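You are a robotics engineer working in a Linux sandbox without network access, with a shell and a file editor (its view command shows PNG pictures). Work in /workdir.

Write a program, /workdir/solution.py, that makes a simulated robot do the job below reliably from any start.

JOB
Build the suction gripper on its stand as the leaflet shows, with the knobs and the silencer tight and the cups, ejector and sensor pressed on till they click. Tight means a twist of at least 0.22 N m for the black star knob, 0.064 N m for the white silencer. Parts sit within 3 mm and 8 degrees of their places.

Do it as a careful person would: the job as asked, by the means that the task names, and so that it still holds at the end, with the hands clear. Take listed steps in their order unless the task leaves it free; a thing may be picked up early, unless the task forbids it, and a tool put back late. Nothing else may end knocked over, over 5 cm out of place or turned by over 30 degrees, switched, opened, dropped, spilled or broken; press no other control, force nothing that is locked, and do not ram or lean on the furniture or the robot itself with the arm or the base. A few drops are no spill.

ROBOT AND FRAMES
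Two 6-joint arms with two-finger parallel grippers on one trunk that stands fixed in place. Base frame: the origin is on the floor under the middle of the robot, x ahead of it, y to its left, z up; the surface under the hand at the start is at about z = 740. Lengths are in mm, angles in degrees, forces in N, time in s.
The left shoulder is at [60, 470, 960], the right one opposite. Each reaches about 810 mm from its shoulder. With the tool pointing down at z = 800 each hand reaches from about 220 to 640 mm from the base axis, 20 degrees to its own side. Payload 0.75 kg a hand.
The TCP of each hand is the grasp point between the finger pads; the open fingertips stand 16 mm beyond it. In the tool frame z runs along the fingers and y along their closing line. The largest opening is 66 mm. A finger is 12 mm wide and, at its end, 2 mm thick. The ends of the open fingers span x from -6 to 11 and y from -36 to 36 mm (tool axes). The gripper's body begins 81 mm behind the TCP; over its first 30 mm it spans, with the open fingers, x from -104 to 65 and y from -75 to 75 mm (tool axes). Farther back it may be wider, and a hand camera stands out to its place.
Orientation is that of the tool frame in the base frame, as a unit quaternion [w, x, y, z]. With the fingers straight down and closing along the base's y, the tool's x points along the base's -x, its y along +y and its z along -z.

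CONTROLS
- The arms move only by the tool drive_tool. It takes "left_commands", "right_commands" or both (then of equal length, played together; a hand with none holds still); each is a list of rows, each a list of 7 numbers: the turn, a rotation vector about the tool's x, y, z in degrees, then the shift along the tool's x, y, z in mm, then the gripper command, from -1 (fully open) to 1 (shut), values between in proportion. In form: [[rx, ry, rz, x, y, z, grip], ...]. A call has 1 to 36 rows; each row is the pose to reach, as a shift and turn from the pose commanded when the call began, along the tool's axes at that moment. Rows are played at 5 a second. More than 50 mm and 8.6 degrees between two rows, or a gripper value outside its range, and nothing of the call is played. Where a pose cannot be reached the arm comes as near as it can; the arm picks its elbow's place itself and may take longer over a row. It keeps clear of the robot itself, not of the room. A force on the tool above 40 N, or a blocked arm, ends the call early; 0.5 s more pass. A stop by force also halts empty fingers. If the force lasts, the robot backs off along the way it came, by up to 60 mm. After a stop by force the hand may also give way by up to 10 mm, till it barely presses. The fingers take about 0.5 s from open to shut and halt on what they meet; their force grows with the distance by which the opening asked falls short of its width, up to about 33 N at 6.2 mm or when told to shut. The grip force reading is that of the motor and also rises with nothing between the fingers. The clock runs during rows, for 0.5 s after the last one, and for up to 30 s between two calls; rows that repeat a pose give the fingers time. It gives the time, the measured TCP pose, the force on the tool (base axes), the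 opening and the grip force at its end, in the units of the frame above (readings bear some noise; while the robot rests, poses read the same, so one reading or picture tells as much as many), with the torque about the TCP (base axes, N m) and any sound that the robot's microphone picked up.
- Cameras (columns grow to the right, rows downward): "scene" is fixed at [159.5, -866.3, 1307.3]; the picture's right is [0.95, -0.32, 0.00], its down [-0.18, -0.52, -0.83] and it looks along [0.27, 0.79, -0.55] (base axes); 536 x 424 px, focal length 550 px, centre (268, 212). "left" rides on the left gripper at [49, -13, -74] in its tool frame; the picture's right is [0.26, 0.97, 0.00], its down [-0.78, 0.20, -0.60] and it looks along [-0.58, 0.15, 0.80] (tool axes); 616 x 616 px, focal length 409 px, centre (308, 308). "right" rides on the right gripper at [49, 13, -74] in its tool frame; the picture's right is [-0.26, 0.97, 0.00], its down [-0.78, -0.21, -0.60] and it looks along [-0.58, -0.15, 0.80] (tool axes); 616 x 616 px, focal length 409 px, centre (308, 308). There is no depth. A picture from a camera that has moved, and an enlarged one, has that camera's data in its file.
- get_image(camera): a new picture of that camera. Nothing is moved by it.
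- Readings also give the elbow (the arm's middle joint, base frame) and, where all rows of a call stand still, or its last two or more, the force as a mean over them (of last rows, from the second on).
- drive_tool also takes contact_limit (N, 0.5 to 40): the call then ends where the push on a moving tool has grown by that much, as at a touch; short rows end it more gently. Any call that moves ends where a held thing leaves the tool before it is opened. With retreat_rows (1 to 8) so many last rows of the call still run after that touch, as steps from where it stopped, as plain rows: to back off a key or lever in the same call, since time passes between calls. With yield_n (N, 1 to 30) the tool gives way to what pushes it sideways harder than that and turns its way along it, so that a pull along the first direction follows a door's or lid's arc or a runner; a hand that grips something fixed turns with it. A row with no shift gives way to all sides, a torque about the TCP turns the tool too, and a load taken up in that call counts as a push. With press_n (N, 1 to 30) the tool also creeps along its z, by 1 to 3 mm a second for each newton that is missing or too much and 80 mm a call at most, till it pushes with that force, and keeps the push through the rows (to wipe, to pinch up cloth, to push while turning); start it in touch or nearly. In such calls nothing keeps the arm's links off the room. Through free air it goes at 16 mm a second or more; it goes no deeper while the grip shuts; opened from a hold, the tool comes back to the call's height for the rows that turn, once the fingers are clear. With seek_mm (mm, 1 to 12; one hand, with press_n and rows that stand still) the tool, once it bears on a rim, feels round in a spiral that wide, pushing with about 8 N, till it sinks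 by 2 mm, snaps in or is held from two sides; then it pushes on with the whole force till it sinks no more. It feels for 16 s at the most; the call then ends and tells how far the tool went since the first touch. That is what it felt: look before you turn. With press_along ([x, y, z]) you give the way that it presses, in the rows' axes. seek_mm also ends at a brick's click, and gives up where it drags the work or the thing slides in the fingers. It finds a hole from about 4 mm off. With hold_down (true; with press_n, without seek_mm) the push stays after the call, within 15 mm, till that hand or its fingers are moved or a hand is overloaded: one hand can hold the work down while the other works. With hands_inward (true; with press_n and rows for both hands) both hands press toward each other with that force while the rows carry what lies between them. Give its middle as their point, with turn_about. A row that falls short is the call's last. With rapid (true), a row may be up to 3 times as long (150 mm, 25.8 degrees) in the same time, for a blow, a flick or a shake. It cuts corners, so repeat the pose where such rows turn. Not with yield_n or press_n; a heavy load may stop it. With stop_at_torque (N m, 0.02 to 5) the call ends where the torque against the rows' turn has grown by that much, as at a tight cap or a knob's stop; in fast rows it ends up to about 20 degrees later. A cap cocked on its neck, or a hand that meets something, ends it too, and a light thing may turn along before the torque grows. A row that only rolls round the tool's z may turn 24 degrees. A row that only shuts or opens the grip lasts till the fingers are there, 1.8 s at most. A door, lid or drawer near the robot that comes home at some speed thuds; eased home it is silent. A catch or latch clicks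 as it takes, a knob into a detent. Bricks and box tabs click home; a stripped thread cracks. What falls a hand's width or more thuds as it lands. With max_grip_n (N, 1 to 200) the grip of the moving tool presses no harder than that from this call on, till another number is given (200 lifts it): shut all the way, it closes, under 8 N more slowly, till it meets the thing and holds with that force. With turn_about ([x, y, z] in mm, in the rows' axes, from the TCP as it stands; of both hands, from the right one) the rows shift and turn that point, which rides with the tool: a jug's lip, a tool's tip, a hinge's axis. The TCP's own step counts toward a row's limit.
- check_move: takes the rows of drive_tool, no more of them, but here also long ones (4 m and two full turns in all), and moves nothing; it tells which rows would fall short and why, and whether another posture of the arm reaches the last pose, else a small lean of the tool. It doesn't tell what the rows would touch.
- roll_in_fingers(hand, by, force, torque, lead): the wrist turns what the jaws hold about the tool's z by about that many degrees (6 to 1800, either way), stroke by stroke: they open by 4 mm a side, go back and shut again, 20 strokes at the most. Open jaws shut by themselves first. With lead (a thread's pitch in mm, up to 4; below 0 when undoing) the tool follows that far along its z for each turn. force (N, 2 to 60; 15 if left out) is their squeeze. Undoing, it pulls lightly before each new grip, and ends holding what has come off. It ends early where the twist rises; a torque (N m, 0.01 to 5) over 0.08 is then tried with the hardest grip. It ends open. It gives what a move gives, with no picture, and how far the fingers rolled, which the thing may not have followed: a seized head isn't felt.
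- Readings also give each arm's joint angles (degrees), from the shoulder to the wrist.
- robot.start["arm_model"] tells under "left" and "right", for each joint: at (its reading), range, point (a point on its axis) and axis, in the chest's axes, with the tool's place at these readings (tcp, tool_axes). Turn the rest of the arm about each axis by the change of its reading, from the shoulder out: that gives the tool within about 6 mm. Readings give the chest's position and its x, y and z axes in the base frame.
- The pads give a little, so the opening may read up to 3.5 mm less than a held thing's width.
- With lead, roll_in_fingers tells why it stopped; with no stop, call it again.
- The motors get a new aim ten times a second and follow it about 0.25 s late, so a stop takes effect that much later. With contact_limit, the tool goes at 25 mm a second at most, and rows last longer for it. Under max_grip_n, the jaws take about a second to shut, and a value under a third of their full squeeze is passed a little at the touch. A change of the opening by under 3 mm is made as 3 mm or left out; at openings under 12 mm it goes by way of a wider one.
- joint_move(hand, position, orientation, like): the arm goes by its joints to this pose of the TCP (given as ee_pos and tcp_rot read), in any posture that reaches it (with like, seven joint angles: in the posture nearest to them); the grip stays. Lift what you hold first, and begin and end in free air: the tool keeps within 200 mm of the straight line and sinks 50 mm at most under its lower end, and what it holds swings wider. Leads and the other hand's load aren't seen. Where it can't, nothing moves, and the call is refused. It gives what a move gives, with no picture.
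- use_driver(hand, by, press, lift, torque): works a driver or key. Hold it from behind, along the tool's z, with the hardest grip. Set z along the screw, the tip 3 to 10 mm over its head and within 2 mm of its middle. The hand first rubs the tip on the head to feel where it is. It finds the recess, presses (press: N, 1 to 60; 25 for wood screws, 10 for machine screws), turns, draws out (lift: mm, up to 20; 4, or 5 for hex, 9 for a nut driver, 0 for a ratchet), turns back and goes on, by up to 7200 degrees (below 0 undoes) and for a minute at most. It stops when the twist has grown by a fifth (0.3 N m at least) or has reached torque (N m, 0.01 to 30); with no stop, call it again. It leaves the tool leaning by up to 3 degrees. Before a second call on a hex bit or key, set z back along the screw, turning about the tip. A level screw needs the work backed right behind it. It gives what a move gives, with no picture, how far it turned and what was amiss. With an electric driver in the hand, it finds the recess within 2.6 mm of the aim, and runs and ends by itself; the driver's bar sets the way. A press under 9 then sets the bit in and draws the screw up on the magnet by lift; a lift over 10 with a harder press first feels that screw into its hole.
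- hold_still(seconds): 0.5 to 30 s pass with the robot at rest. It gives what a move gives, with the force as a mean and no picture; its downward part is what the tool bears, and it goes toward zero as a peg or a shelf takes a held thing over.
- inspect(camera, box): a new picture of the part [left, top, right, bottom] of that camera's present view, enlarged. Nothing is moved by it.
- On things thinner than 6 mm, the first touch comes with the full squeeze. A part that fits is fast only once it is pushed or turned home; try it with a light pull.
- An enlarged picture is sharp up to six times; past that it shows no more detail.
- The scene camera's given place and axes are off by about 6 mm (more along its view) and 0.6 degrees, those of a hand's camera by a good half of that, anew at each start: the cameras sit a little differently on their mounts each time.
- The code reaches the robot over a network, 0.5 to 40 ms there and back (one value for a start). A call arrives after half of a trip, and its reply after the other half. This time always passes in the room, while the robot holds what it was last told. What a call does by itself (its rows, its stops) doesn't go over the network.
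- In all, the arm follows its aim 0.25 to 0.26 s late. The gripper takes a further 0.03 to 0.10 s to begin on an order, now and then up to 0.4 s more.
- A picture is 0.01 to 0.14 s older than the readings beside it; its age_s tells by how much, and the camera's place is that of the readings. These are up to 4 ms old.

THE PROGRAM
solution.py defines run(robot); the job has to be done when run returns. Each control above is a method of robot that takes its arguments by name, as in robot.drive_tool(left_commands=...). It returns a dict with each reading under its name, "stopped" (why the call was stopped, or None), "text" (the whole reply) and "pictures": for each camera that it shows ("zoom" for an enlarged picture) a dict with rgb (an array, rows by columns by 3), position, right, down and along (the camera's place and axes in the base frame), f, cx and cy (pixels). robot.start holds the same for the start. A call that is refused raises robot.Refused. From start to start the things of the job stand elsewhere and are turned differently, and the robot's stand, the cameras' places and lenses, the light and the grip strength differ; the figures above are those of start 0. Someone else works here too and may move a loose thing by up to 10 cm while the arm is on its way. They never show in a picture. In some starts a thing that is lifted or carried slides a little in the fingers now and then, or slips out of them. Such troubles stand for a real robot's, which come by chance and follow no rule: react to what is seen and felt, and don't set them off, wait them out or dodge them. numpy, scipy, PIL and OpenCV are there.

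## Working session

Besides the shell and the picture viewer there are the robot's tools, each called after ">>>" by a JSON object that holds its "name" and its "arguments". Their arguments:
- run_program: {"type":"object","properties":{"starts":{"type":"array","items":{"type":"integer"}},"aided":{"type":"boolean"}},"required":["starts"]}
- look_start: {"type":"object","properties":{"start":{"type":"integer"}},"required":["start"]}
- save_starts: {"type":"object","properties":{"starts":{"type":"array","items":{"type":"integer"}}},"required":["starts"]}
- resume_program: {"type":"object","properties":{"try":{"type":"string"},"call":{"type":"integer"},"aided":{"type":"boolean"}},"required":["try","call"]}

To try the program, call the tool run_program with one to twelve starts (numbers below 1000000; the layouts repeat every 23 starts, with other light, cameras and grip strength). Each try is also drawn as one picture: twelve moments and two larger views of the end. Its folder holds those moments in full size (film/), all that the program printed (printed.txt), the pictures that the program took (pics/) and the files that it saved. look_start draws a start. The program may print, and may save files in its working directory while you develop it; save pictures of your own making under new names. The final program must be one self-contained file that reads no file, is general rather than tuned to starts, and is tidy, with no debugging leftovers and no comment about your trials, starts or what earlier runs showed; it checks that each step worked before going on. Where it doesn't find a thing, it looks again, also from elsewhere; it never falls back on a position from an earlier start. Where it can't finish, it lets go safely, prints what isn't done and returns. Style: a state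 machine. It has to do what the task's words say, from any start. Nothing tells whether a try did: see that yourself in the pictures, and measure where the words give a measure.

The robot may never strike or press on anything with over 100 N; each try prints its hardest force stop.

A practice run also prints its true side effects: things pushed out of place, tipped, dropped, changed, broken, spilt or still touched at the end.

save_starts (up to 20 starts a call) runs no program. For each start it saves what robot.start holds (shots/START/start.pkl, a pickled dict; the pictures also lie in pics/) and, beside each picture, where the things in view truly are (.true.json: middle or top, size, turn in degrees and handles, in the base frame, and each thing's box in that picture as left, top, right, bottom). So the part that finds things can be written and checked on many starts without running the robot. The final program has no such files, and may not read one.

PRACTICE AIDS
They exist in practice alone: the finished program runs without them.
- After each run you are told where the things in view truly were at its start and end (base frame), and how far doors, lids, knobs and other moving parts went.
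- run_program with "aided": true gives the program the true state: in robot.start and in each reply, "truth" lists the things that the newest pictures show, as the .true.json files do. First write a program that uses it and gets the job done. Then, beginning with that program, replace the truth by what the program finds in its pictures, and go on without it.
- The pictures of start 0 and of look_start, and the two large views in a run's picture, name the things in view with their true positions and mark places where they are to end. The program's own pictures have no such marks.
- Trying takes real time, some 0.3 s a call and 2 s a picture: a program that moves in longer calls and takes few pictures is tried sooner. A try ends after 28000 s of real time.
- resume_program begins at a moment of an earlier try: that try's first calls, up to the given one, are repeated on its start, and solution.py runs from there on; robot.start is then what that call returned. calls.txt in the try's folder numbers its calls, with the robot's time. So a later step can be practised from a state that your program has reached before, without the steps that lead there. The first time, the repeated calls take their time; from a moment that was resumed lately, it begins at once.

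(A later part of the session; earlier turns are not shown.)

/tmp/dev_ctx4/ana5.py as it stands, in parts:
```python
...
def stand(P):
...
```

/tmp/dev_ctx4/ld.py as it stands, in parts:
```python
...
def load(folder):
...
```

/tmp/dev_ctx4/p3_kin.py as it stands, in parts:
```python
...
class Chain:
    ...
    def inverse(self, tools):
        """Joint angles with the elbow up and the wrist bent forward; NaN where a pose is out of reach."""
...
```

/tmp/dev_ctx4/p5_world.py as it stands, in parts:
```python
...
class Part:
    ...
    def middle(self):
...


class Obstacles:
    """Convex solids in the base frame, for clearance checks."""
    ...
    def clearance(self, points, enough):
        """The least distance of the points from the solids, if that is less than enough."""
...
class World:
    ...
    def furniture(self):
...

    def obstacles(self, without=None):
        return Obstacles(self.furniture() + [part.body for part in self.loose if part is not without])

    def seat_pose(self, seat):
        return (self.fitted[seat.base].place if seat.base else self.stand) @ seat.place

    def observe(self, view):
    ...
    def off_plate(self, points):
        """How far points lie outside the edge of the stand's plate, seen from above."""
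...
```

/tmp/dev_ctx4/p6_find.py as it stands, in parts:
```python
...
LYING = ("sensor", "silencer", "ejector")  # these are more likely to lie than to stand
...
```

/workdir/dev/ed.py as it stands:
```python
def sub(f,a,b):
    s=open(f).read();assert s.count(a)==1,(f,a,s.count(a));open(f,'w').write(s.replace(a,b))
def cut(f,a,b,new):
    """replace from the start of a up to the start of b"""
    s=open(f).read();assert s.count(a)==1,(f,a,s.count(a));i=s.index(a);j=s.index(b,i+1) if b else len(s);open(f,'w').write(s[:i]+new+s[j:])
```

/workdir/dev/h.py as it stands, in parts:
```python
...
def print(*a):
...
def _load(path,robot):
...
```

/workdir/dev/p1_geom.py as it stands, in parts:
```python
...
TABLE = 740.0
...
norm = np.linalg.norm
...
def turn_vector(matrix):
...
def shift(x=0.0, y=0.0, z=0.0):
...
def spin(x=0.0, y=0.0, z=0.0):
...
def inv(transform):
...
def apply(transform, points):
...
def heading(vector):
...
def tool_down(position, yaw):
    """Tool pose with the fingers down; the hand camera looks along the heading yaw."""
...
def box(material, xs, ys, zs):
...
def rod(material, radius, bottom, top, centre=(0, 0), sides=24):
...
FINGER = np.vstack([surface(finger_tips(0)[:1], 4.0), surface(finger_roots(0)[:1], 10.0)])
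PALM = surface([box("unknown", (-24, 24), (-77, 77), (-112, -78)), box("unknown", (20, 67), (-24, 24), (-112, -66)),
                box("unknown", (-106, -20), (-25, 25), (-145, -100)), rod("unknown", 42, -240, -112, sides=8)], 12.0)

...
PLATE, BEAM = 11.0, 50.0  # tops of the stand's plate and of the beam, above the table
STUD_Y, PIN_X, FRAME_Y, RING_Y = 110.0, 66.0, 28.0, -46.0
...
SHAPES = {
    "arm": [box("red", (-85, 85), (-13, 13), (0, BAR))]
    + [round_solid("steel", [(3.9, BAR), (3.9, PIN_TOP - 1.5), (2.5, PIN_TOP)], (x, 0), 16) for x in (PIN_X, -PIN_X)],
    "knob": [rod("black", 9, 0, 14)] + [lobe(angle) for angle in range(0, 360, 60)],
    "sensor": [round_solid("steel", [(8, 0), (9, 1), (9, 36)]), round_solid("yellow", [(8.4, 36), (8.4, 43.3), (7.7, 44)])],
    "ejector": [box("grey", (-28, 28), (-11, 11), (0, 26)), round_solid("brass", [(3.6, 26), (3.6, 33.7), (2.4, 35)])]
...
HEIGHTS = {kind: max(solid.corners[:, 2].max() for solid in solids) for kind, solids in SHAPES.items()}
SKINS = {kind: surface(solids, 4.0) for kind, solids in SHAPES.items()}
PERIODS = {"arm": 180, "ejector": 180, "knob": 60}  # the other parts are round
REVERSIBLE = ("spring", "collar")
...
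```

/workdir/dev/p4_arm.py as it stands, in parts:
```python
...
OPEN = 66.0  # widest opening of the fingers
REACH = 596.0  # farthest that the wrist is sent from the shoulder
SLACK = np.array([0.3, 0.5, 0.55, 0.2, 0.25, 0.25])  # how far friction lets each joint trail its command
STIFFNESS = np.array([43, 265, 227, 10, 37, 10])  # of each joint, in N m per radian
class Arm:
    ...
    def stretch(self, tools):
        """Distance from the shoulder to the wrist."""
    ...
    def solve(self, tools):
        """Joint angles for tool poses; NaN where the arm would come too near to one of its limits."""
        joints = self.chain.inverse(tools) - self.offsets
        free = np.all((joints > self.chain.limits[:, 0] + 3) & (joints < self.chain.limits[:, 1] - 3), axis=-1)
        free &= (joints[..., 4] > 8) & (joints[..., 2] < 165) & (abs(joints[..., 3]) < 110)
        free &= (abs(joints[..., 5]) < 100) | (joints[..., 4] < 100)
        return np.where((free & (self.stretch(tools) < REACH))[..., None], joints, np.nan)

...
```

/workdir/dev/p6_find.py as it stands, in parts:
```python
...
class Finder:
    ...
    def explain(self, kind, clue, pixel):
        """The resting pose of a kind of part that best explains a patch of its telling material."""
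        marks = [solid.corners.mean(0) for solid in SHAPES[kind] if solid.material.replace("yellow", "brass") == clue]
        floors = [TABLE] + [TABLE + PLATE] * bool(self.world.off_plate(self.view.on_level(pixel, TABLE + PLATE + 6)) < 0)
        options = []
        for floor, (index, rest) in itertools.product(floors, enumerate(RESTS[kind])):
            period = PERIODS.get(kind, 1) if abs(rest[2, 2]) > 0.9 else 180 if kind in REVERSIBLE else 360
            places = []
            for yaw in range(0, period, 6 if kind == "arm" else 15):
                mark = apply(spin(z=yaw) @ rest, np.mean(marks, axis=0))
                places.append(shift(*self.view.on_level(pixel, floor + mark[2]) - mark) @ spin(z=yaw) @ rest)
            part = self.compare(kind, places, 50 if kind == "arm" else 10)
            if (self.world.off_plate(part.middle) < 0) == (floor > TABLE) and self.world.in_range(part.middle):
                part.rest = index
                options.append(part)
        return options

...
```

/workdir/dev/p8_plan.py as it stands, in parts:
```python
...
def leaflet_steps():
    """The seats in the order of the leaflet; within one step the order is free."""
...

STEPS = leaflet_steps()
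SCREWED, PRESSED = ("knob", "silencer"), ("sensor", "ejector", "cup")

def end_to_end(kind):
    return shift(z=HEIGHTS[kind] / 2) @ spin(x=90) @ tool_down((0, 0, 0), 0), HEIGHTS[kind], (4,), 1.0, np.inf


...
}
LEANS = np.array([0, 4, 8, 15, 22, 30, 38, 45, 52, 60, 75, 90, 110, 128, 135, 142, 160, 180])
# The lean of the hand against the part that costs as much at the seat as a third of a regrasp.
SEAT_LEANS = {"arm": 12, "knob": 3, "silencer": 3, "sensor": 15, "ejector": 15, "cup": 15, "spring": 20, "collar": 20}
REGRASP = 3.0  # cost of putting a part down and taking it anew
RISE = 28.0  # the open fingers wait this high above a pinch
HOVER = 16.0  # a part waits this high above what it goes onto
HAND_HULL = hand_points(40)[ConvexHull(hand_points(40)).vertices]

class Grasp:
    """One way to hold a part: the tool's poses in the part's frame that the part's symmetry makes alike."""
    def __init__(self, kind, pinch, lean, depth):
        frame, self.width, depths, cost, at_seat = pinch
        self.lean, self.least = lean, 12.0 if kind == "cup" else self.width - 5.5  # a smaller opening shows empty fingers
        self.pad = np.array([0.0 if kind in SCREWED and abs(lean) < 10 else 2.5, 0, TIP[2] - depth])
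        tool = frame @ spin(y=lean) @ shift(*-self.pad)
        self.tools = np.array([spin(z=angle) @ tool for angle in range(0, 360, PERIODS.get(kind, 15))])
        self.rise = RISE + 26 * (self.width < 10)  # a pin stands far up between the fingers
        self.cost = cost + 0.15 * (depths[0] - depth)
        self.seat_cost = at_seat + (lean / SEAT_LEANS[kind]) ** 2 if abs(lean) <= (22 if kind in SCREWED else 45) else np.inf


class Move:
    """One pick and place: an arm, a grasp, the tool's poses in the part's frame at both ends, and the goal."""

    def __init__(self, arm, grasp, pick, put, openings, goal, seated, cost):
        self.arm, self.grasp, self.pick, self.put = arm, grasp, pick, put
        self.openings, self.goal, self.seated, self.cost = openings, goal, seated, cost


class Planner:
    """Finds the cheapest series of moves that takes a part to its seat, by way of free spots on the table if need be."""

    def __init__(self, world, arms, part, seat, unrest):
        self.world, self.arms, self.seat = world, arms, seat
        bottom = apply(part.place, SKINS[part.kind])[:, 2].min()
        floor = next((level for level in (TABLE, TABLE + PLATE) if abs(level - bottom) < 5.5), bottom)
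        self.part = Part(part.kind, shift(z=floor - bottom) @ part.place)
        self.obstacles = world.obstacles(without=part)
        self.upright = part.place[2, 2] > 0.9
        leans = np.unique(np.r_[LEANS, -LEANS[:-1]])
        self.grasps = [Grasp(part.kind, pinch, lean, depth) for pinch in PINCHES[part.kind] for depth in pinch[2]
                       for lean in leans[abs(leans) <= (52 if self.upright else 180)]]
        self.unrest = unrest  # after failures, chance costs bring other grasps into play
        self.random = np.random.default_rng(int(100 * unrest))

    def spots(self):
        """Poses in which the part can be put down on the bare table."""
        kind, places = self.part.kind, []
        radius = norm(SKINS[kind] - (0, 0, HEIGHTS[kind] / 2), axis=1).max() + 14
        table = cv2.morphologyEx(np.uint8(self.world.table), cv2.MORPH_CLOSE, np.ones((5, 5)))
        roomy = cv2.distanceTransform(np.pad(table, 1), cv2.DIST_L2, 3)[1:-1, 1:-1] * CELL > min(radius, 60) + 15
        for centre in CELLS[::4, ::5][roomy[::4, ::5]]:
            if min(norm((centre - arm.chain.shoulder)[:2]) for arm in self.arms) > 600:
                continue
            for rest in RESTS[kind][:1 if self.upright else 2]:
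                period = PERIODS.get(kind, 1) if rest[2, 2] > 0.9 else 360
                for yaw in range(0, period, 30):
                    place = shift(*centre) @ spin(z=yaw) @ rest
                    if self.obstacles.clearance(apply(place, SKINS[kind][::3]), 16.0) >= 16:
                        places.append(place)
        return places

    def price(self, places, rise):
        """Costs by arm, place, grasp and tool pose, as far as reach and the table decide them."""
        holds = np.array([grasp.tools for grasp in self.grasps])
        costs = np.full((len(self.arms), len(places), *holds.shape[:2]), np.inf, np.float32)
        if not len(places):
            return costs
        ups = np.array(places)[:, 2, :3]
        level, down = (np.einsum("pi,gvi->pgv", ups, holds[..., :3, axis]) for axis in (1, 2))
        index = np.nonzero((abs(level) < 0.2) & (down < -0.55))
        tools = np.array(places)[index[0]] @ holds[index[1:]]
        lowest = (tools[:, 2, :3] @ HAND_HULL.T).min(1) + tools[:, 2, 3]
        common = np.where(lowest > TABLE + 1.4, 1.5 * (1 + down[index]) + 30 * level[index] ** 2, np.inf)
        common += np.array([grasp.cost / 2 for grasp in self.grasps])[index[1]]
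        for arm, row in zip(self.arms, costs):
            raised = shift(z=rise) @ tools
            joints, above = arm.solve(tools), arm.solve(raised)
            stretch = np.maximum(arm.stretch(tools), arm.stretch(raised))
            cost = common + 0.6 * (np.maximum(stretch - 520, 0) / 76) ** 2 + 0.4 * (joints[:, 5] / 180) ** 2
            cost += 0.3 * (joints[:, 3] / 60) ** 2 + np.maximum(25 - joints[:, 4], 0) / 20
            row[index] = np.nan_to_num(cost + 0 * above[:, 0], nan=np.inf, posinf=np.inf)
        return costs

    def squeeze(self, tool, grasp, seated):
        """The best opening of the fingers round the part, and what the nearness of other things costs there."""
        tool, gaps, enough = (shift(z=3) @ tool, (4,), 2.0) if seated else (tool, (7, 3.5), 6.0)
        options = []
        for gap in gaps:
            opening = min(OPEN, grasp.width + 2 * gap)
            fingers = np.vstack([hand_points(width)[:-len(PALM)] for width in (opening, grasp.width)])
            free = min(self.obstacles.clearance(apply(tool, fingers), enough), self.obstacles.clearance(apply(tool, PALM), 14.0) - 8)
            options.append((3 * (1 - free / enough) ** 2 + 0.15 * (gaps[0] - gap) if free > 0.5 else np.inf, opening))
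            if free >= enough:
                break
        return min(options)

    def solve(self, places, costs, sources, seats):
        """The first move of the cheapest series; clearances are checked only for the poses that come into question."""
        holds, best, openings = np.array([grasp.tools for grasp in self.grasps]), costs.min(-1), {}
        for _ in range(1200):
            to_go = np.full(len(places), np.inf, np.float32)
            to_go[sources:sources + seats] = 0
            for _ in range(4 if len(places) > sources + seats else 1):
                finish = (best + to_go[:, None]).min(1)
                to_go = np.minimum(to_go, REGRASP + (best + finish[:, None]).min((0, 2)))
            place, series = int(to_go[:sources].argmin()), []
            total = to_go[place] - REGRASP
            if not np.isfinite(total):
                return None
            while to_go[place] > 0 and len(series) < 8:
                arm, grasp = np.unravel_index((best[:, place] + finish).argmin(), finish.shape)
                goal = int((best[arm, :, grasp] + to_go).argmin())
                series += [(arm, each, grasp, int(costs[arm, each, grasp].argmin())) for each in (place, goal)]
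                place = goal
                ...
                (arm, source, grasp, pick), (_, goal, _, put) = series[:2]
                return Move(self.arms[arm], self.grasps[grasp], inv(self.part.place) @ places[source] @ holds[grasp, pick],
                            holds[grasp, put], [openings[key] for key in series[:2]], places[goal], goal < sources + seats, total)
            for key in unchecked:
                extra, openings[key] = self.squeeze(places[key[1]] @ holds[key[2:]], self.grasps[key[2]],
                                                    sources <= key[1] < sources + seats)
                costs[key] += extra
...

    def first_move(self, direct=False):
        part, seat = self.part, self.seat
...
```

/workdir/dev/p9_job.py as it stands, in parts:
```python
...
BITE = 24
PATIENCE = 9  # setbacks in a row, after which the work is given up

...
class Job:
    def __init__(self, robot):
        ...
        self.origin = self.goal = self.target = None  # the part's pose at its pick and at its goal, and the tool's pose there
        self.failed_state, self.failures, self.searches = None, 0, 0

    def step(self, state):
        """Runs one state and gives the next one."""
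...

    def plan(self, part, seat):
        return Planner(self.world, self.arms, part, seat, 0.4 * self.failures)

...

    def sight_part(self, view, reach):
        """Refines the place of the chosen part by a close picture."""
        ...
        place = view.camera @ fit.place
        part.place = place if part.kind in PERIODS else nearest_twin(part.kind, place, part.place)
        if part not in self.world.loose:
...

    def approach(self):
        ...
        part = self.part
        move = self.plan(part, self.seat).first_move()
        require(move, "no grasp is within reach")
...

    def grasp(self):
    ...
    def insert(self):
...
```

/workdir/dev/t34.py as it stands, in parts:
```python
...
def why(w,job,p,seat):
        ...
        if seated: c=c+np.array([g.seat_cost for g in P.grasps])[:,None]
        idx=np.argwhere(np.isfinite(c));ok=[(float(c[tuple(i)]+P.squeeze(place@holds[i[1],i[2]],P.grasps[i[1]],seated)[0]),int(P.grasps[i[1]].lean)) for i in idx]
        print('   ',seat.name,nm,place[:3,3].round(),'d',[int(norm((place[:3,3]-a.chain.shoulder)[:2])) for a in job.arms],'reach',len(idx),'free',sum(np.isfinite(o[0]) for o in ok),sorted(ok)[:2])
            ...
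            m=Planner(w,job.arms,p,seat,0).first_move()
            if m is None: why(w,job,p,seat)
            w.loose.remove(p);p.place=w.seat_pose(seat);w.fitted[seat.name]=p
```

```bash
cd /workdir/dev && python3 - <<'E'
import pickle
d=pickle.load(open('standfits.pkl','rb'));print(type(d),len(d),str(d if not isinstance(d,dict) else list(d.items())[:1])[:300])
E
cat > t35.py <<'E'
from ld import *
import json
job,V=load('runs/015_start1');w=job.world
SF=pickle.load(open('standfits.pkl','rb'))
E
python3 - <<'E'
import json,glob
T={}
for f in glob.glob(f'/workdir/shots/8/pics/*.true.json'):
    for t in json.load(open(f))['things']: T[tuple(t['centre'])]=t
for t in T.values():
    if t['name'].split()[-1] in('silencer','ejector','arm','knob'): print({k:v for k,v in t.items() if k!='box'})
E
```

```text
<class 'dict'> 37 [((0, 'left'), array([[-2.76659523e-01,  9.60428593e-01,  3.21935803e-02,
        -1.63552005e+02],
       [ 8.07851840e-01,  2.14304556e-01,  5.49043679e-01,
        -1.26366396e+02],
       [ 5.20418017e-01,  1.77905805e-01, -8.35173402e-01,
         3.18687433e+02],
       [ 0.00000000e+00,  0.00
{'name': 'red cross arm', 'centre': [368.0, 326.0, 769.0], 'size': [26.0, 170.0, 58.0], 'yaw': -102.0, 'tilt': 0, 'foot_top_z': [740.0, 798.0]}
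{'name': 'red cross arm', 'centre': [506.0, -148.0, 769.0], 'size': [26.0, 170.0, 58.0], 'yaw': 115.0, 'tilt': 0, 'foot_top_z': [740.0, 798.0]}
{'name': 'black star knob', 'centre': [524.0, 142.0, 753.0], 'size': [34.0, 34.0, 26.0], 'yaw': 50.0, 'tilt': 0, 'foot_top_z': [740.0, 766.0]}
{'name': 'grey vacuum ejector', 'centre': [276.0, 423.0, 751.0], 'size': [56.0, 22.0, 35.0], 'yaw': 134.0, 'tilt': 90, 'foot_top_z': [740.0, 762.0]}
{'name': 'black star knob', 'centre': [548.0, 66.0, 753.0], 'size': [34.0, 34.0, 26.0], 'yaw': 88.0, 'tilt': 0, 'foot_top_z': [740.0, 766.0]}
{'name': 'white silencer', 'centre': [630.0, -113.0, 749.0], 'size': [18.0, 18.0, 34.0], 'yaw': 56.0, 'tilt': 90, 'foot_top_z': [740.0, 758.0]}
```

```bash
cd /workdir/dev && python3 - <<'E'
from ed import *
sub('p1_geom.py','PERIODS = {"arm": 180, "ejector": 180, "knob": 60}  # the other parts are round','PERIODS = {"arm": 180, "ejector": 180}  # the other parts fit their seats however they are turned')
sub('p6_find.py','period = PERIODS.get(kind, 1) if abs','period = dict(PERIODS, knob=60).get(kind, 1) if abs')
sub('p9_job.py','part.place = place if part.kind in PERIODS else nearest_twin','part.place = place if part.kind in (*PERIODS, "knob") else nearest_twin')
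cut('p8_plan.py','    def squeeze(self','        options = []','''    def squeeze(self, tool, grasp, seated, skew):
        """The best opening of the fingers round the part, and what the nearness of other things costs there."""
        tool, gaps, enough = (shift(z=3) @ tool, (4,), 2.0) if seated else (tool, (7, 3.5), 6.0)
''')
sub('p8_plan.py','opening = min(OPEN, grasp.width + 2 * gap)','opening = min(OPEN, grasp.width + 2 * gap + 0.25 * abs(skew))')
sub('p8_plan.py','''                return Move(self.arms[arm], self.grasps[grasp], inv(self.part.place) @ places[source] @ holds[grasp, pick],
                            holds[grasp, put], [openings[key] for key in series[:2]], places[goal], goal < sources + seats, total)''','''                hold = holds[grasp, pick]
                return Move(self.arms[arm], self.grasps[grasp], inv(self.part.place) @ places[source] @ hold, hold,
                            [openings[key] for key in series[:2]], places[goal] @ holds[grasp, put] @ inv(hold), goal == sources, total)''')
sub('p8_plan.py','def solve(self, places, costs, sources, seats):','def solve(self, places, costs, skews):')
sub('p8_plan.py','''costs.min(-1), {}
''','''costs.min(-1), {}
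        sources = len(skews)
''')
sub('p8_plan.py','to_go[sources:sources + seats] = 0','to_go[sources] = 0')
sub('p8_plan.py','len(places) > sources + seats else','len(places) > sources + 1 else')
sub('p8_plan.py','''self.grasps[key[2]],
                                                    sources <= key[1] < sources + seats)''','''self.grasps[key[2]],
                                                    key[1] == sources, skews[key[1]] if key[1] < sources else 0)''')
s=open('p8_plan.py').read()
s=s[:s.index('    def first_move')]+'''    def blindness(self, seat):
        """Costs of the tool poses at the seat from which a hand's camera sees little of the stand."""
        tools = shift(z=self.seat.entry) @ seat @ np.array([grasp.tools for grasp in self.grasps])
        cameras = np.array([tools @ arm.mount for arm in self.arms])
        marks = (apply(self.world.stand, LANDMARKS) - cameras[..., None, :3, 3]) @ cameras[..., :3, :3]
        return np.maximum(1 - 4 * (abs(marks[..., :2]).max(-1) < 0.7 * marks[..., 2]).mean(-1), 0)[:, None]

    def first_move(self, direct=False):
        part, seat = self.part, self.world.seat_pose(self.seat)
        # Fingers that close askew on a lying part turn it square to them.
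        skews = [0] if self.upright else [0, 12, -12, 24, -24]
        sources = [shift(*part.middle) @ spin(z=skew) @ shift(*-part.middle) @ part.place for skew in skews]
        if part.kind in REVERSIBLE and not self.upright:
            sources, skews = sources + [place @ shift(z=HEIGHTS[part.kind]) @ spin(y=180) for place in sources], skews * 2
        picks, puts = self.price(sources, RISE), self.price([seat], self.seat.entry + HOVER) + self.blindness(seat)
        puts += np.array([grasp.seat_cost for grasp in self.grasps])[:, None]
        picks += np.array([[0 if not skew else np.inf if grasp.width > 25 else 1 + abs(skew) / 12 for grasp in self.grasps]
                           for skew in skews])[..., None]
        costs = np.concatenate([picks, puts], axis=1)
        costs += self.unrest * self.random.random(costs.shape)
        move = self.solve(sources + [seat], costs, skews)
        if not direct and (move is None or move.cost > REGRASP + 1):
            spots = self.spots()
            costs = np.concatenate([costs, self.price(spots, RISE)], axis=1)
            move = self.solve(sources + [seat] + spots, costs, skews) or move
        return move
'''
s=s.replace('HAND_HULL = ','LANDMARKS = [(x, y, BEAM) for x in (-PIN_X, -24, 24, PIN_X) for y in np.linspace(-150, 150, 9)]\nHAND_HULL = ')
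open('p8_plan.py','w').write(s)
sub('t34.py','seated)[0])','seated,0)[0])')
sub('t34.py','''if m is None: why(w,job,p,seat)''','''if m is None:
                why(w,job,p,seat);F=w.fitted;L=w.loose
                for nm,ff,ll in(('bare',{},L),('alone',F,[p]),('both',{},[p])):
                    w.fitted=F;w.loose=L;P=Planner(w,job.arms,p,seat,0);w.fitted=ff;w.loose=ll;P.obstacles=w.obstacles(without=p);w.fitted=F;m=P.first_move();print('       ',nm,m and (m.cost,m.grasp.lean,m.arm.side))
                w.fitted=F;w.loose=L''')
E
(python3 t34.py 1 14 > /tmp/a.txt &  python3 t34.py 17 > /tmp/b.txt; wait); grep -hv ' put ' /tmp/a.txt /tmp/b.txt
```

```text
runs/015_start1 [448.72  29.33] [  -0.15    0.03 -199.74] 605.8622773726784
    silencer pick [626. -41. 749.] d [762, 709] reach 0 free 0 []
        bare None
        alone None
        both None
    left far collar pick [578. 101. 740.] d [636, 771] reach 65 free 0 [(inf, -30), (inf, -30)]
        bare (np.float64(1.4211675971746445), np.int64(-15), 'left')
        alone None
        both (np.float64(1.4211675971746445), np.int64(-15), 'left')
runs/016_start14 [396.69 -24.06] [  -0.1    -0.08 -199.75] 605.8924951477106
runs/016_start17 [453.54 -17.12] [  -0.06   -0.06 -199.76] 605.8709276077168
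    silencer pick [619.  46. 749.] d [701, 760] reach 0 free 0 []
        bare None
        alone None
        both None
    left near spring pick [593. -98. 740.] d [778, 650] reach 164 free 0 [(inf, -52), (inf, -52)]
        bare (np.float64(2.3109851098060608), np.int64(-22), 'right')
        alone None
        both (np.float64(2.3109851098060608), np.int64(-22), 'right')
    left far collar pick [635.  80. 740.] d [694, 795] reach 7 free 0 [(inf, 38), (inf, 38)]
        bare (np.float64(5.066439386507206), np.int64(38), 'left')
        alone None
        both (np.float64(5.066439386507206), np.int64(38), 'left')
```

```bash
cd /workdir/dev && cat > t35.py <<'E'
from ld import *
for s in sys.argv[1:]:
    f=glob.glob(f'runs/01[56]_start{s}')[0]
    job,V=load(f);w=job.world;w.loose,w.table=pickle.load(open(f+'/parts.pkl','rb'))
    p=[p for p in w.loose if p.kind=='silencer'][0];ob=Obstacles(w.furniture());print(s,p.middle,'axis',heading(p.place[:3,2]),'stand',w.stand[:2,3],heading(w.stand[:3,0]),'leaf',w.leaflet[:2,3])
    mid=np.r_[p.middle[:2],749]
    for a in job.arms:
      for sg in(-1,1):
        for lean in(34,38,42,46,50,54):
            row=[]
            for h in range(-90,91,10):
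                T=tool_down(mid,h+(180 if sg>0 else 0))@spin(y=sg*lean)@shift(-2.5,0,-11.5)
                st=a.stretch(T)
                if st<603:
                    pts=apply(T,PALM);row.append(f'{h}:{st:.0f}/{ob.clearance(pts,30.):.0f}'+('' if np.isfinite(a.chain.inverse(T)[0]) and (st>596 or np.isfinite(a.solve(T)[0])) else 'J'));low=pts[:,2].min()-740
            if row: print(a.side[0],sg*lean,f'low{low:.0f}',' '.join(row))
E
python3 t35.py 1 17
```

```text
1 [625.36 -24.54 749.  ] axis 91.15795692192638 stand [448.72  29.33] 0.24859298207889793 leaf [710.76   0.49]
l -50 low9 -50:598/3 -40:596/-2J -30:599/-2
l -54 low2 -60:599/6 -50:590/-0J -40:588/-4J -30:592/-4J -20:602/-4
l 46 low8 -40:601/-5
l 50 low-2 -50:595/-4J -40:593/-4J -30:597/-11
l 54 low-13 -60:597/-3 -50:588/-3J -40:586/-3J -30:590/-12J -20:600/-11
r -38 low30 20:601/1 30:595/2J 40:593/-1J 50:597/14
r -42 low23 10:603/1 20:591/-3J 30:584/-3J 40:583/-4J 50:586/12J 60:595/15J
r -46 low16 10:595/1J 20:582/-4J 30:575/-9 40:573/-6 50:577/5J 60:586/10J 70:601/7
r -50 low9 10:588/-2J 20:575/-4J 30:566/-9 40:564/-6 50:569/3 60:579/7J 70:594/1J
r -54 low2 0:602/-4 10:582/-4J 20:568/-4 30:559/-8 40:557/-5J 50:561/0 60:572/4J 70:589/-2J
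r 34 low41 30:602/3 40:601/6
r 38 low30 20:598/-7 30:591/-5J 40:590/1J 50:593/15J 60:601/17
r 42 low19 10:600/-10 20:588/-8J 30:581/-7J 40:579/-4J 50:583/8J 60:592/8J
r 46 low8 10:593/-11J 20:580/-11J 30:572/-11 40:570/-4 50:574/-3 60:584/-3J 70:598/3
r 50 low-2 10:586/-11J 20:572/-11J 30:564/-11 40:562/-7 50:566/-4 60:576/0J 70:592/-2J
r 54 low-13 0:601/-12 10:581/-12J 20:566/-12 30:557/-12 40:555/-8J 50:559/-3 60:570/-3J 70:587/-3J
17 [608.25  33.09 748.95] axis -129.02133859166074 stand [453.54 -17.12] 0.5842479963189227 leaf [744.18 -10.52]
l -34 low37 -60:596/13J -50:589/-4J -40:586/1J -30:588/1J -20:593/-2J -10:603/9
l -38 low30 -70:597/17 -60:585/13J -50:578/-5 -40:575/-7 -30:576/-3 -20:583/-7J -10:593/7J
l -42 low23 -70:589/12J -60:576/12 -50:567/-5 -40:564/-7 -30:566/-3 -20:573/-5 -10:585/2J 0:601/2
l -46 low16 -80:600/7 -70:582/7J -60:567/5 -50:558/-4 -40:554/-6 -30:557/-2 -20:564/-6 -10:577/-3J 0:594/-1J
l -50 low9 -80:595/1J -70:575/3J -60:560/-2 -50:550/-5 -40:546/-5J -30:548/-2 -20:556/-7 -10:570/-4 0:589/-4J
l -54 low2 -80:591/-1J -70:570/-3J -60:553/-4 -50:543/-5 -40:538/-4J -30:541/-6 -20:550/-9 -10:565/-7 0:585/-10J
l 34 low41 -70:603/19 -60:592/19J -50:585/6J -40:582/-1J -30:584/-6J -20:589/-6J -10:599/-6
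l 38 low30 -70:594/14J -60:582/14J -50:574/2 -40:571/-7J -30:573/-7 -20:579/-7 -10:590/-7J
l 42 low19 -70:586/8J -60:573/8 -50:564/1 -40:561/-10 -30:563/-10 -20:570/-10 -10:582/-8J 0:598/-8
l 46 low8 -80:598/3 -70:579/3J -60:565/-3 -50:555/-3 -40:551/-11 -30:553/-11 -20:561/-11 -10:575/-11J 0:592/-11J
l 50 low-2 -80:594/-0J -70:573/-1J -60:558/0 -50:547/-4 -40:543/-10J -30:545/-12 -20:554/-12 -10:568/-11 0:587/-10J
l 54 low-13 -80:590/2J -70:568/-7J -60:551/-5 -50:541/-3 -40:536/-12J -30:539/-12 -20:548/-12 -10:563/-12 0:583/-12J
r -46 low16 30:602/3 40:597/5 50:599/5
r -50 low9 30:593/-2J 40:589/-2J 50:590/-2J 60:598/-2
r -54 low2 20:597/-6 30:586/-6J 40:581/-2J 50:583/0J 60:591/0J
r 46 low8 30:599/-11 40:594/-7J 50:596/-5J 60:603/-6
r 50 low-2 20:601/-10 30:591/-10J 40:586/-11J 50:587/-11J 60:595/-6J
r 54 low-13 20:595/-10J 30:584/-12J 40:579/-10J 50:580/-10J 60:589/-6J 70:603/-8
```

```bash
cd /workdir/dev && cat > /tmp/t.py <<'E'
import sys;sys.path.insert(0,'/workdir/dev')
from ld import *
job,V=load('runs/015_start1');a=job.arms[1];print(a.chain.limits.T,a.offsets,a.chain.zero,a.chain.signs)
for lean,h in((-38,50),(-42,50),(-42,60),(-46,50),(-46,40)):
    T=tool_down((625.4,-24.5,749),h)@spin(y=lean)@shift(-2.5,0,-11.5);print(a.stretch(T),a.chain.inverse(T)-a.offsets)
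E
python3 /tmp/t.py; python3 -c "
import pickle;s=pickle.load(open('/workdir/shots/1/start.pkl','rb'));print([l for l in s['text'].split('\n') if 'allow' in l])"
```

```text
[[-175. -104.    2. -175. -105. -175.]
 [ 175.   70.  178.  175.  126.  175.]] [ 0.41  0.31  0.04 -1.43 -0.11  4.  ] [  0.01 -78.77 -11.21   0.     0.     0.  ] [1. 1. 1. 1. 1. 1.]
596.5987668116079 [ 35.3   72.65  31.25  15.23  39.58 -26.13]
586.3380199981763 [ 35.03  69.13  40.35  20.72  30.66 -31.75]
594.8888839233969 [ 32.81  72.68  33.03  30.15  38.9  -47.75]
577.0080272816095 [ 34.76  67.09  46.69  29.12  23.41 -40.21]
573.1425437230766 [ 37.35  65.98  49.01   6.41  18.89 -10.31]
[]
```

```bash
cd /workdir/dev && python3 - <<'E'
from ed import *
sub('p4_arm.py','REACH = 596.0 ','REACH = 599.0 ')
sub('p4_arm.py','''free = np.all((joints > self.chain.limits[:, 0] + 3) & (joints < self.chain.limits[:, 1] - 3), axis=-1)''','''free = np.all((joints > self.chain.limits[:, 0] + MARGINS) & (joints < self.chain.limits[:, 1] - MARGINS), axis=-1)''')
sub('p4_arm.py','SLACK = np','MARGINS = np.array([3, 0.6, 3, 3, 3, 3])  # kept from the ends of each joint\'s range\nSLACK = np')
sub('p5_world.py','''        return (self.fitted[seat.base].place if seat.base else self.stand) @ seat.place
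''','''        if seat.base in self.fitted:
            return self.fitted[seat.base].place @ seat.place
        return (self.seat_pose(SEATS[seat.base]) if seat.base else self.stand) @ seat.place
''')
sub('p5_world.py','''    def obstacles(self, without=None):
        return Obstacles(self.furniture() + [part.body for part in self.loose if part is not without])
''','''    def obstacles(self, without=(), seats=()):
        """All but some loose parts, and with the given seats filled."""
        return Obstacles(self.furniture() + [part.body for part in self.loose if part not in without]
                         + [(SHAPES[seat.kind], self.seat_pose(seat)) for seat in seats])
''')
s=open('p8_plan.py').read()
a=s.index('def end_to_end');b=s.index('LEANS = np')
s=s[:a]+'''class Pinch:
    """A place where the fingers can take a part, by the pose of an upright hand there."""

    def __init__(self, frame, width, depths, cost=0.0, at_seat=0.0, skew=0):
        self.frame, self.width, self.depths = frame, width, depths
        self.cost, self.at_seat = cost, at_seat
        self.skew = skew  # fingers that close this far askew on a lying part turn it square to them


def across(height, x=0.0, yaw=0):
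    return tool_down((x, 0, height), yaw)


def end_to_end(kind):
    return Pinch(shift(z=HEIGHTS[kind] / 2) @ spin(x=90) @ across(0), HEIGHTS[kind], (4,), 1, np.inf, 24)


PINCHES = {
    "arm": [Pinch(across(8, x), 26, (4,), abs(x) / 25) for x in (0, 25, -25)]
    + [Pinch(across(24, PIN_X, yaw), 8, (9,), 2, np.inf) for yaw in (90, -90)],
    "knob": [Pinch(across(20), 34, (9, 5))],
    "sensor": [Pinch(across(31), 18, (9, 4)), Pinch(across(22), 18, (4,), 1, np.inf, 48), end_to_end("sensor")],
    "ejector": [Pinch(across(18), 22, (9,)), Pinch(across(16, yaw=90), 56, (8, 5), 0.5, 1, 12), end_to_end("ejector")],
    "silencer": [Pinch(across(23), 18, (9, 4)), Pinch(across(17), 18, (4,), 1, np.inf, 48), end_to_end("silencer")],
    "spring": [Pinch(across(15), 13, (8, 4, 1.5), skew=12)],
    "collar": [Pinch(across(7), 16, (4.5, 2.5), skew=12)],
    "cup": [Pinch(across(21.5), 30, (9, 4), skew=12)],
}
'''+s[b:]
s=s.replace('LEANS = np.array([0, 4, 8, 15, 22, 30, 38, 45, 52, 60, 75, 90, 110, 128, 135, 142, 160, 180])','LEANS = np.array([0, 4, 8, 15, 22, 30, 38, 42, 46, 52, 60, 75, 90, 110, 128, 134, 142, 160, 180])')
s=s.replace('STEPS = leaflet_steps()\n','STEPS = leaflet_steps()\nSEATS = {seat.name: seat for seats in STEPS for seat in seats}\n')
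s=s.replace('''        frame, self.width, depths, cost, at_seat = pinch
''','''        self.width, self.skew = pinch.width, pinch.skew
''').replace('tool = frame @ spin','tool = pinch.frame @ spin').replace('self.cost = cost + 0.15 * (depths[0] - depth)','self.cost = pinch.cost + 0.15 * (pinch.depths[0] - depth)').replace('self.seat_cost = at_seat + (lean / SEAT_LEANS[kind]) ** 2 if abs(lean) <= (22 if kind in SCREWED else 45) else np.inf','''steep = abs(lean) <= (22 if kind in SCREWED else 46)
        self.seat_cost = pinch.at_seat + (lean / SEAT_LEANS[kind]) ** 2 if steep else np.inf''')
s=s.replace('''class Move:''','''GRASPS = {kind: [Grasp(kind, pinch, lean, depth) for pinch in pinches for depth in pinch.depths
                 for lean in np.unique(np.r_[LEANS, -LEANS[:-1]])] for kind, pinches in PINCHES.items()}


class Move:''')
a=s.index('class Planner');b=s.index('    def spots')
s=s[:a]+'''class Planner:
    """Finds the cheapest series of moves that takes a part to its goal, by way of free spots on the table if need be."""

    def __init__(self, world, arms, part, obstacles, unrest=0.0):
        self.world, self.arms, self.obstacles = world, arms, obstacles
        bottom = apply(part.place, SKINS[part.kind])[:, 2].min()
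        floor = next((level for level in (TABLE, TABLE + PLATE) if abs(level - bottom) < 5.5), bottom)
        self.part = part = Part(part.kind, shift(z=floor - bottom) @ part.place)
        self.upright = part.place[2, 2] > 0.9
        self.grasps = [grasp for grasp in GRASPS[part.kind] if abs(grasp.lean) <= 52 or not self.upright]
        self.holds = np.array([grasp.tools for grasp in self.grasps])
        self.unrest = unrest  # after failures, chance costs bring other grasps into play
        self.skews = [0] if self.upright else list(range(-48, 49, 12))
        self.sources = [shift(*part.middle) @ spin(z=skew) @ shift(*-part.middle) @ part.place for skew in self.skews]
        if part.kind in REVERSIBLE and not self.upright:
            self.sources += [place @ shift(z=HEIGHTS[part.kind]) @ spin(y=180) for place in self.sources]
            self.skews *= 2
        askew = [[abs(skew) / 8 if abs(skew) <= grasp.skew else np.inf for grasp in self.grasps] for skew in self.skews]
        self.picks = self.price(self.sources, RISE) + np.float32(askew)[..., None]

'''+s[b:]
s=s.replace('''        holds = np.array([grasp.tools for grasp in self.grasps])
        costs = np.full''','''        holds = self.holds
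        costs = np.full''')
s=s.replace('grasp.width + 2 * gap + 0.25 * abs(skew))','grasp.width + 2 * gap + abs(skew) * (0.3 + abs(skew) / 400))')
a=s.index('    def solve(self, places')
s=s[:a]+'''    def solve(self, goals, puts, seated):
        """The first move of the cheapest series that ends on the first goal if that is a seat, or else on any goal."""
        places, first, openings = self.sources + goals, len(self.sources), {}
        costs = np.concatenate([self.picks, puts], axis=1)
        costs += self.unrest * np.random.default_rng(int(100 * self.unrest)).random(costs.shape)
        best = costs.min(-1)
        for _ in range(1500):
            to_go = np.full(len(places), np.inf, np.float32)
            to_go[first:first + 1 if seated else None] = 0
            for _ in range(4 if seated and len(goals) > 1 else 1):
                finish = (best[:, first:] + to_go[first:, None]).min(1)
                to_go = np.minimum(to_go, REGRASP + (best + finish[:, None]).min((0, 2)))
            place, series = int(to_go[:first].argmin()), []
            total = to_go[place] - REGRASP
            if not np.isfinite(total):
                return None
            while to_go[place] > 0 and len(series) < 8:
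                arm, grasp = np.unravel_index((best[:, place] + finish).argmin(), finish.shape)
                goal = first + int((best[arm, first:, grasp] + to_go[first:]).argmin())
                series += [(arm, each, grasp, int(costs[arm, each, grasp].argmin())) for each in (place, goal)]
                place = goal
            # Clearances take time, so they are checked only for the poses that come into question.
            unchecked = [key for key in dict.fromkeys(series) if key not in openings]
            if not unchecked:
                (arm, source, grasp, pick), (_, goal, _, put) = series[:2]
                hold = self.holds[grasp, pick]
                return Move(self.arms[arm], self.grasps[grasp], inv(self.part.place) @ places[source] @ hold, hold,
                            [openings[key] for key in series[:2]], places[goal] @ self.holds[grasp, put] @ inv(hold),
                            seated and goal == first, total)
            for key in unchecked:
                extra, openings[key] = self.squeeze(places[key[1]] @ self.holds[key[2:]], self.grasps[key[2]],
                                                    seated and key[1] == first, self.skews[key[1]] if key[1] < first else 0)
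                costs[key] += extra
                best[key[:3]] = costs[key[:3]].min()
        return None

    def can_pick(self):
        """Whether the fingers can get at the part with some room to spare."""
        keys = sorted(map(tuple, np.argwhere(np.isfinite(self.picks))), key=self.picks.__getitem__)
        return any(self.squeeze(self.sources[place] @ self.holds[grasp, hold], self.grasps[grasp], False, self.skews[place])[0] < 1.5
                   for _, place, grasp, hold in keys)

    def blindness(self, place):
        """Costs of the tool poses round a place from which a hand's camera sees little of the stand."""
        cameras = np.array([place @ self.holds @ arm.mount for arm in self.arms])
        marks = (apply(self.world.stand, LANDMARKS) - cameras[..., None, :3, 3]) @ cameras[..., :3, :3]
        return np.maximum(1 - 4 * (abs(marks[..., :2]).max(-1) < 0.7 * marks[..., 2]).mean(-1), 0)[:, None]

    def to_seat(self, seat, direct=False):
        place = self.world.seat_pose(seat)
        puts = self.price([place], seat.entry + HOVER) + np.float32(self.blindness(shift(z=seat.entry) @ place))
        puts += np.array([grasp.seat_cost for grasp in self.grasps])[:, None]
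        move = self.solve([place], puts, True)
        if not direct and (move is None or move.cost > REGRASP + 1):
            spots = self.spots()
            move = self.solve([place] + spots, np.concatenate([puts, self.price(spots, RISE)], axis=1), True) or move
        return move

    def aside(self):
        """A move to an open spot, far from the stand and from the other parts."""
        others = [part.middle for part in self.world.loose]
        spots = [spot for spot in self.spots() if self.world.off_plate(spot[:3, 3]) > 100 and spot[2, 2] > 0.9 or not self.upright]
        crowding = [max(0, 2 - norm(others - spot[:3, 3], axis=1).min() / 70) for spot in spots]
        return self.solve(spots, self.price(spots, RISE) + np.float32(crowding)[:, None, None], False) if spots else None
'''
s=s.replace('if self.world.off_plate(spot[:3, 3]) > 100 and spot[2, 2] > 0.9 or not self.upright]','if self.world.off_plate(spot[:3, 3]) > 100]')
open('p8_plan.py','w').write(s)
E
cat > t36.py <<'E'
"""planner test on the surveyed layouts"""
from rp import *
import ld,time
def jobs():
    seen=set()
    for d in sorted(glob.glob('/workdir/runs/0[3-9]*_start*'))[::-1]:
        n=int(d.split('start')[1]);cks=sorted(glob.glob(d+'/ck_*_choose.pkl'),key=lambda f:int(f.split('ck_')[1].split('_')[0]))
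        if n%23 in seen or not cks or int(cks[0].split('ck_')[1].split('_')[0])>90: continue
        seen.add(n%23);yield n%23,(lambda d=d,c=cks[0]:_load(c,type('R',(),dict(start=None)))[0])
    for f in glob.glob('runs/01[56]_start*'):
        n=int(f.split('start')[1])
        if n in seen: continue
        def mk(f=f):
            job,V=ld.load(f);job.world.loose,job.world.table=pickle.load(open(f+'/parts.pkl','rb'));j=Job(job.robot);j.arms=job.arms;j.world.__dict__.update(job.world.__dict__);return j
        yield n,mk
J=sorted(jobs(),key=lambda j:j[0]);sel=[int(a) for a in sys.argv[3:]]
for n,mk in [j for j in J if not sel or j[0] in sel][int(sys.argv[1])::int(sys.argv[2])]:
    job=mk();w=job.world;job.asides=0;job.failures=0;out=[];T=time.time()
    while job.choose()=='approach':
        p=job.part;txt=('*' if job.clearing else '')+p.kind;odd=job.clearing
        for leg in range(5):
            t=time.time();m=job.plan()
            if m is None: txt+=f' NONE{p.middle[:2].round()}';odd=True;break
            sk=turn_vector(m.pick@inv(m.put));txt+=f' {m.arm.side[0]}{m.grasp.lean}w{m.grasp.width:.0f}'+(f's{norm(sk):.0f}' if norm(sk)>1 else '')+(f' t{time.time()-t:.0f}' if time.time()-t>6 else '')
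            odd|=norm(sk)>1 or leg>(p.kind in LYING) or (m.seated and abs(m.grasp.lean)>(0 if p.kind in SCREWED else 22))
            p.place=m.goal
            if m.seated or job.clearing: break
        if not job.clearing: w.loose.remove(p);p.place=w.seat_pose(job.seat);w.fitted[job.seat.name]=p
        if odd: out.append(txt)
    print(n,w.stand[:2,3].round(),len(w.fitted),'; '.join(out),f'({time.time()-T:.0f}s)',flush=True)
E
python3 - <<'E'
import sys;sys.path.insert(0,'/workdir/dev')
import os;os.chdir('/workdir/dev')
from ed import *
cut('p9_job.py','    def plan(self, part, seat)','    def sight_part','''    def planner(self, part, without=(), seats=()):
        return Planner(self.world, self.arms, part, self.world.obstacles([part, *without], seats), 0.4 * self.failures)

    def plan(self):
        """The next move of the chosen part."""
        planner = self.planner(self.part)
        return planner.aside() if self.clearing else planner.to_seat(self.seat)

    def in_the_way(self):
        """A loose part that has to be put aside now, so that it or a neighbour can be taken when its turn comes."""
        world, seats, gone = self.world, [], []
        for step_seats in STEPS:
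            seats += [seat for seat in step_seats if seat.name not in world.fitted]
            parts = [part for part in world.loose if any(seat.kind == part.kind for seat in step_seats)]
            for part in parts:
                if self.planner(part, gone, seats).can_pick():
                    continue
                near = sorted(world.loose, key=lambda other: norm(other.middle - part.middle))
                count = next((count for count in range(1, 6) if self.planner(part, near[:count]).can_pick()), 0)
                if count and self.planner(near[count - 1]).aside():
                    return near[count - 1]
            gone += parts
        return None

    def choose(self):
        """Takes the first step of the leaflet that is not done, and pairs its seats with the loose parts."""
        world = self.world
        seats = next(filter(None, ([seat for seat in seats if seat.name not in world.fitted] for seats in STEPS)), None)
        if seats is None:
            return "finish"
        self.seat, self.part = seats[0], self.in_the_way() if self.asides < ASIDES else None
        self.clearing = self.part is not None
        if self.clearing:
            self.asides += 1
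            return "approach"
        seats = [seat for seat in seats if seat.kind == self.seat.kind]
        parts = [part for part in world.loose if part.kind == self.seat.kind]
        if not parts:
            return "search"
        moves = [[planner.to_seat(seat, direct=True) for seat in seats] for planner in map(self.planner, parts)]
        costs = np.array([[min(move.cost, 8) if move else 8 for move in row] for row in moves])
        part, seat = min(zip(*linear_sum_assignment(costs)), key=lambda pair: costs[pair])
        self.seat, self.part = seats[seat], parts[part]
        return "approach"

''')
s=open('p9_job.py').read()
s=s.replace('self.plan(part, self.seat).first_move()','self.plan()')
s=s.replace('PATIENCE = 9 ','ASIDES = 8  # the most parts that are put aside\nPATIENCE = 9 ')
s=s.replace('''self.searches = None, 0, 0
''','''self.searches = None, 0, 0
        self.clearing, self.asides = False, 0  # whether the part is only being put aside, and how many have been
''')
open('p9_job.py','w').write(s)
E
(python3 t36.py 0 2 > /tmp/a.txt 2>&1 &  python3 t36.py 1 2 > /tmp/b.txt 2>&1; wait); cat /tmp/a.txt /tmp/b.txt
```

```text
Traceback (most recent call last):
  File "/workdir/dev/t36.py", line 30, in <module>
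    print(n,w.stand[:2,3].round(),len(w.fitted),'; '.join(out),f'({time.time()-T:.0f}s)',flush=True)
    ~~~~~^^^^^^^^^^^^^^^^^^^^^^^^^^^^^^^^^^^^^^^^^^^^^^^^^^^^^^^^^^^^^^^^^^^^^^^^^^^^^^^^^^^^^^^^^^^
TypeError: print() got an unexpected keyword argument 'flush'
Traceback (most recent call last):
  File "/workdir/dev/t36.py", line 30, in <module>
    print(n,w.stand[:2,3].round(),len(w.fitted),'; '.join(out),f'({time.time()-T:.0f}s)',flush=True)
    ~~~~~^^^^^^^^^^^^^^^^^^^^^^^^^^^^^^^^^^^^^^^^^^^^^^^^^^^^^^^^^^^^^^^^^^^^^^^^^^^^^^^^^^^^^^^^^^^
TypeError: print() got an unexpected keyword argument 'flush'
```

```bash
cd /workdir/dev && sed -i 's/,flush=True)/)/' t36.py && (timeout 550 python3 -u t36.py 0 2 > /tmp/a.txt 2>&1 &  timeout 550 python3 -u t36.py 1 2 > /tmp/b.txt 2>&1; wait); cat /tmp/a.txt /tmp/b.txt
```

```text
1 [449.  29.] 19 *collar l22w16; arm r-22w8 r0w26; knob l-4w34; sensor r-52w18s24 r-4w18; silencer NONE[625. -25.] (24s)
5 [353. 130.] 19 knob r-22w34 r0w34; silencer r52w18 l-22w18 l0w18 (10s)
10 [350. 131.] 19 silencer r-4w34 l52w18 l0w18 (13s)
16 [399. -22.] 19 sensor r-90w18 r-42w18 r0w18; ejector l-52w56s12 l-4w22; spring r-30w13; collar r-30w16 (21s)
19 [398. 279.] 19 arm r-4w26 l0w26; knob l-4w34; knob r-8w34 l0w34; sensor r90w18 l52w18 l0w18; silencer l0w34 l52w18 l0w18; spring r30w13 (14s)
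3 [400. -23.] 19 knob l-22w34 l0w34; cup r-30w30 l0w30 (21s)
7 [350.  30.] 19 knob r-15w34 r0w34; sensor r-46w44 r52w18 r0w18; silencer r52w18 r-4w18 (26s)
14 [397. -24.] 19 arm r-22w8 r0w26; knob r-30w34 r0w34; sensor r-134w44 r52w18 r0w18; silencer r-52w18s12 r0w18 (24s)
17 [454. -17.] 19 *silencer l8w34s24; *collar l-30w16; arm r38w26 r0w26; sensor r52w18s12 r-4w18; silencer l52w18 l-8w18; spring r46w13 l0w13; cup l38w30 l-4w30 (33s)
```

```bash
cd /workdir/dev && python3 - <<'E'
from ed import *
sub('p1_geom.py','''box("unknown", (-24, 24), (-77, 77), (-112, -78)), box("unknown", (20, 67), (-24, 24), (-112, -66)),
                box("unknown", (-106, -20), (-25, 25), (-145, -100)), rod("unknown", 42, -240, -112, sides=8)], 12.0)''','''box("unknown", (-24, 24), (-77, 77), (-112, -78)), box("unknown", (20, 66), (-24, 24), (-112, -79)),
                box("unknown", (41, 57), (-21, 21), (-80, -72)), box("unknown", (-106, -20), (-25, 25), (-145, -100)),
                rod("unknown", 42, -240, -112, sides=8)], 12.0)''')
sub('p8_plan.py','self.obstacles.clearance(apply(tool, PALM), 14.0) - 8)','self.obstacles.clearance(apply(tool, PALM), 12.0) - 6)')
E
(timeout 550 python3 -u t36.py 0 2 1 17 > /tmp/a.txt 2>&1 &  timeout 550 python3 -u t36.py 1 2 1 17 > /tmp/b.txt 2>&1; wait); cat /tmp/a.txt /tmp/b.txt
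```

```text
1 [449.  29.] 19 *silencer r-134w18s36; *collar l-22w16; arm r-22w8 r0w26; knob l-4w34; sensor r-52w18s24 r-4w18; silencer r-52w18 l-38w18 l0w18 (26s)
17 [454. -17.] 19 *silencer l-42w34s12; *collar l-30w16; arm r38w26 r0w26; silencer l52w18 l-8w18; cup l38w30 l-4w30 (32s)
```

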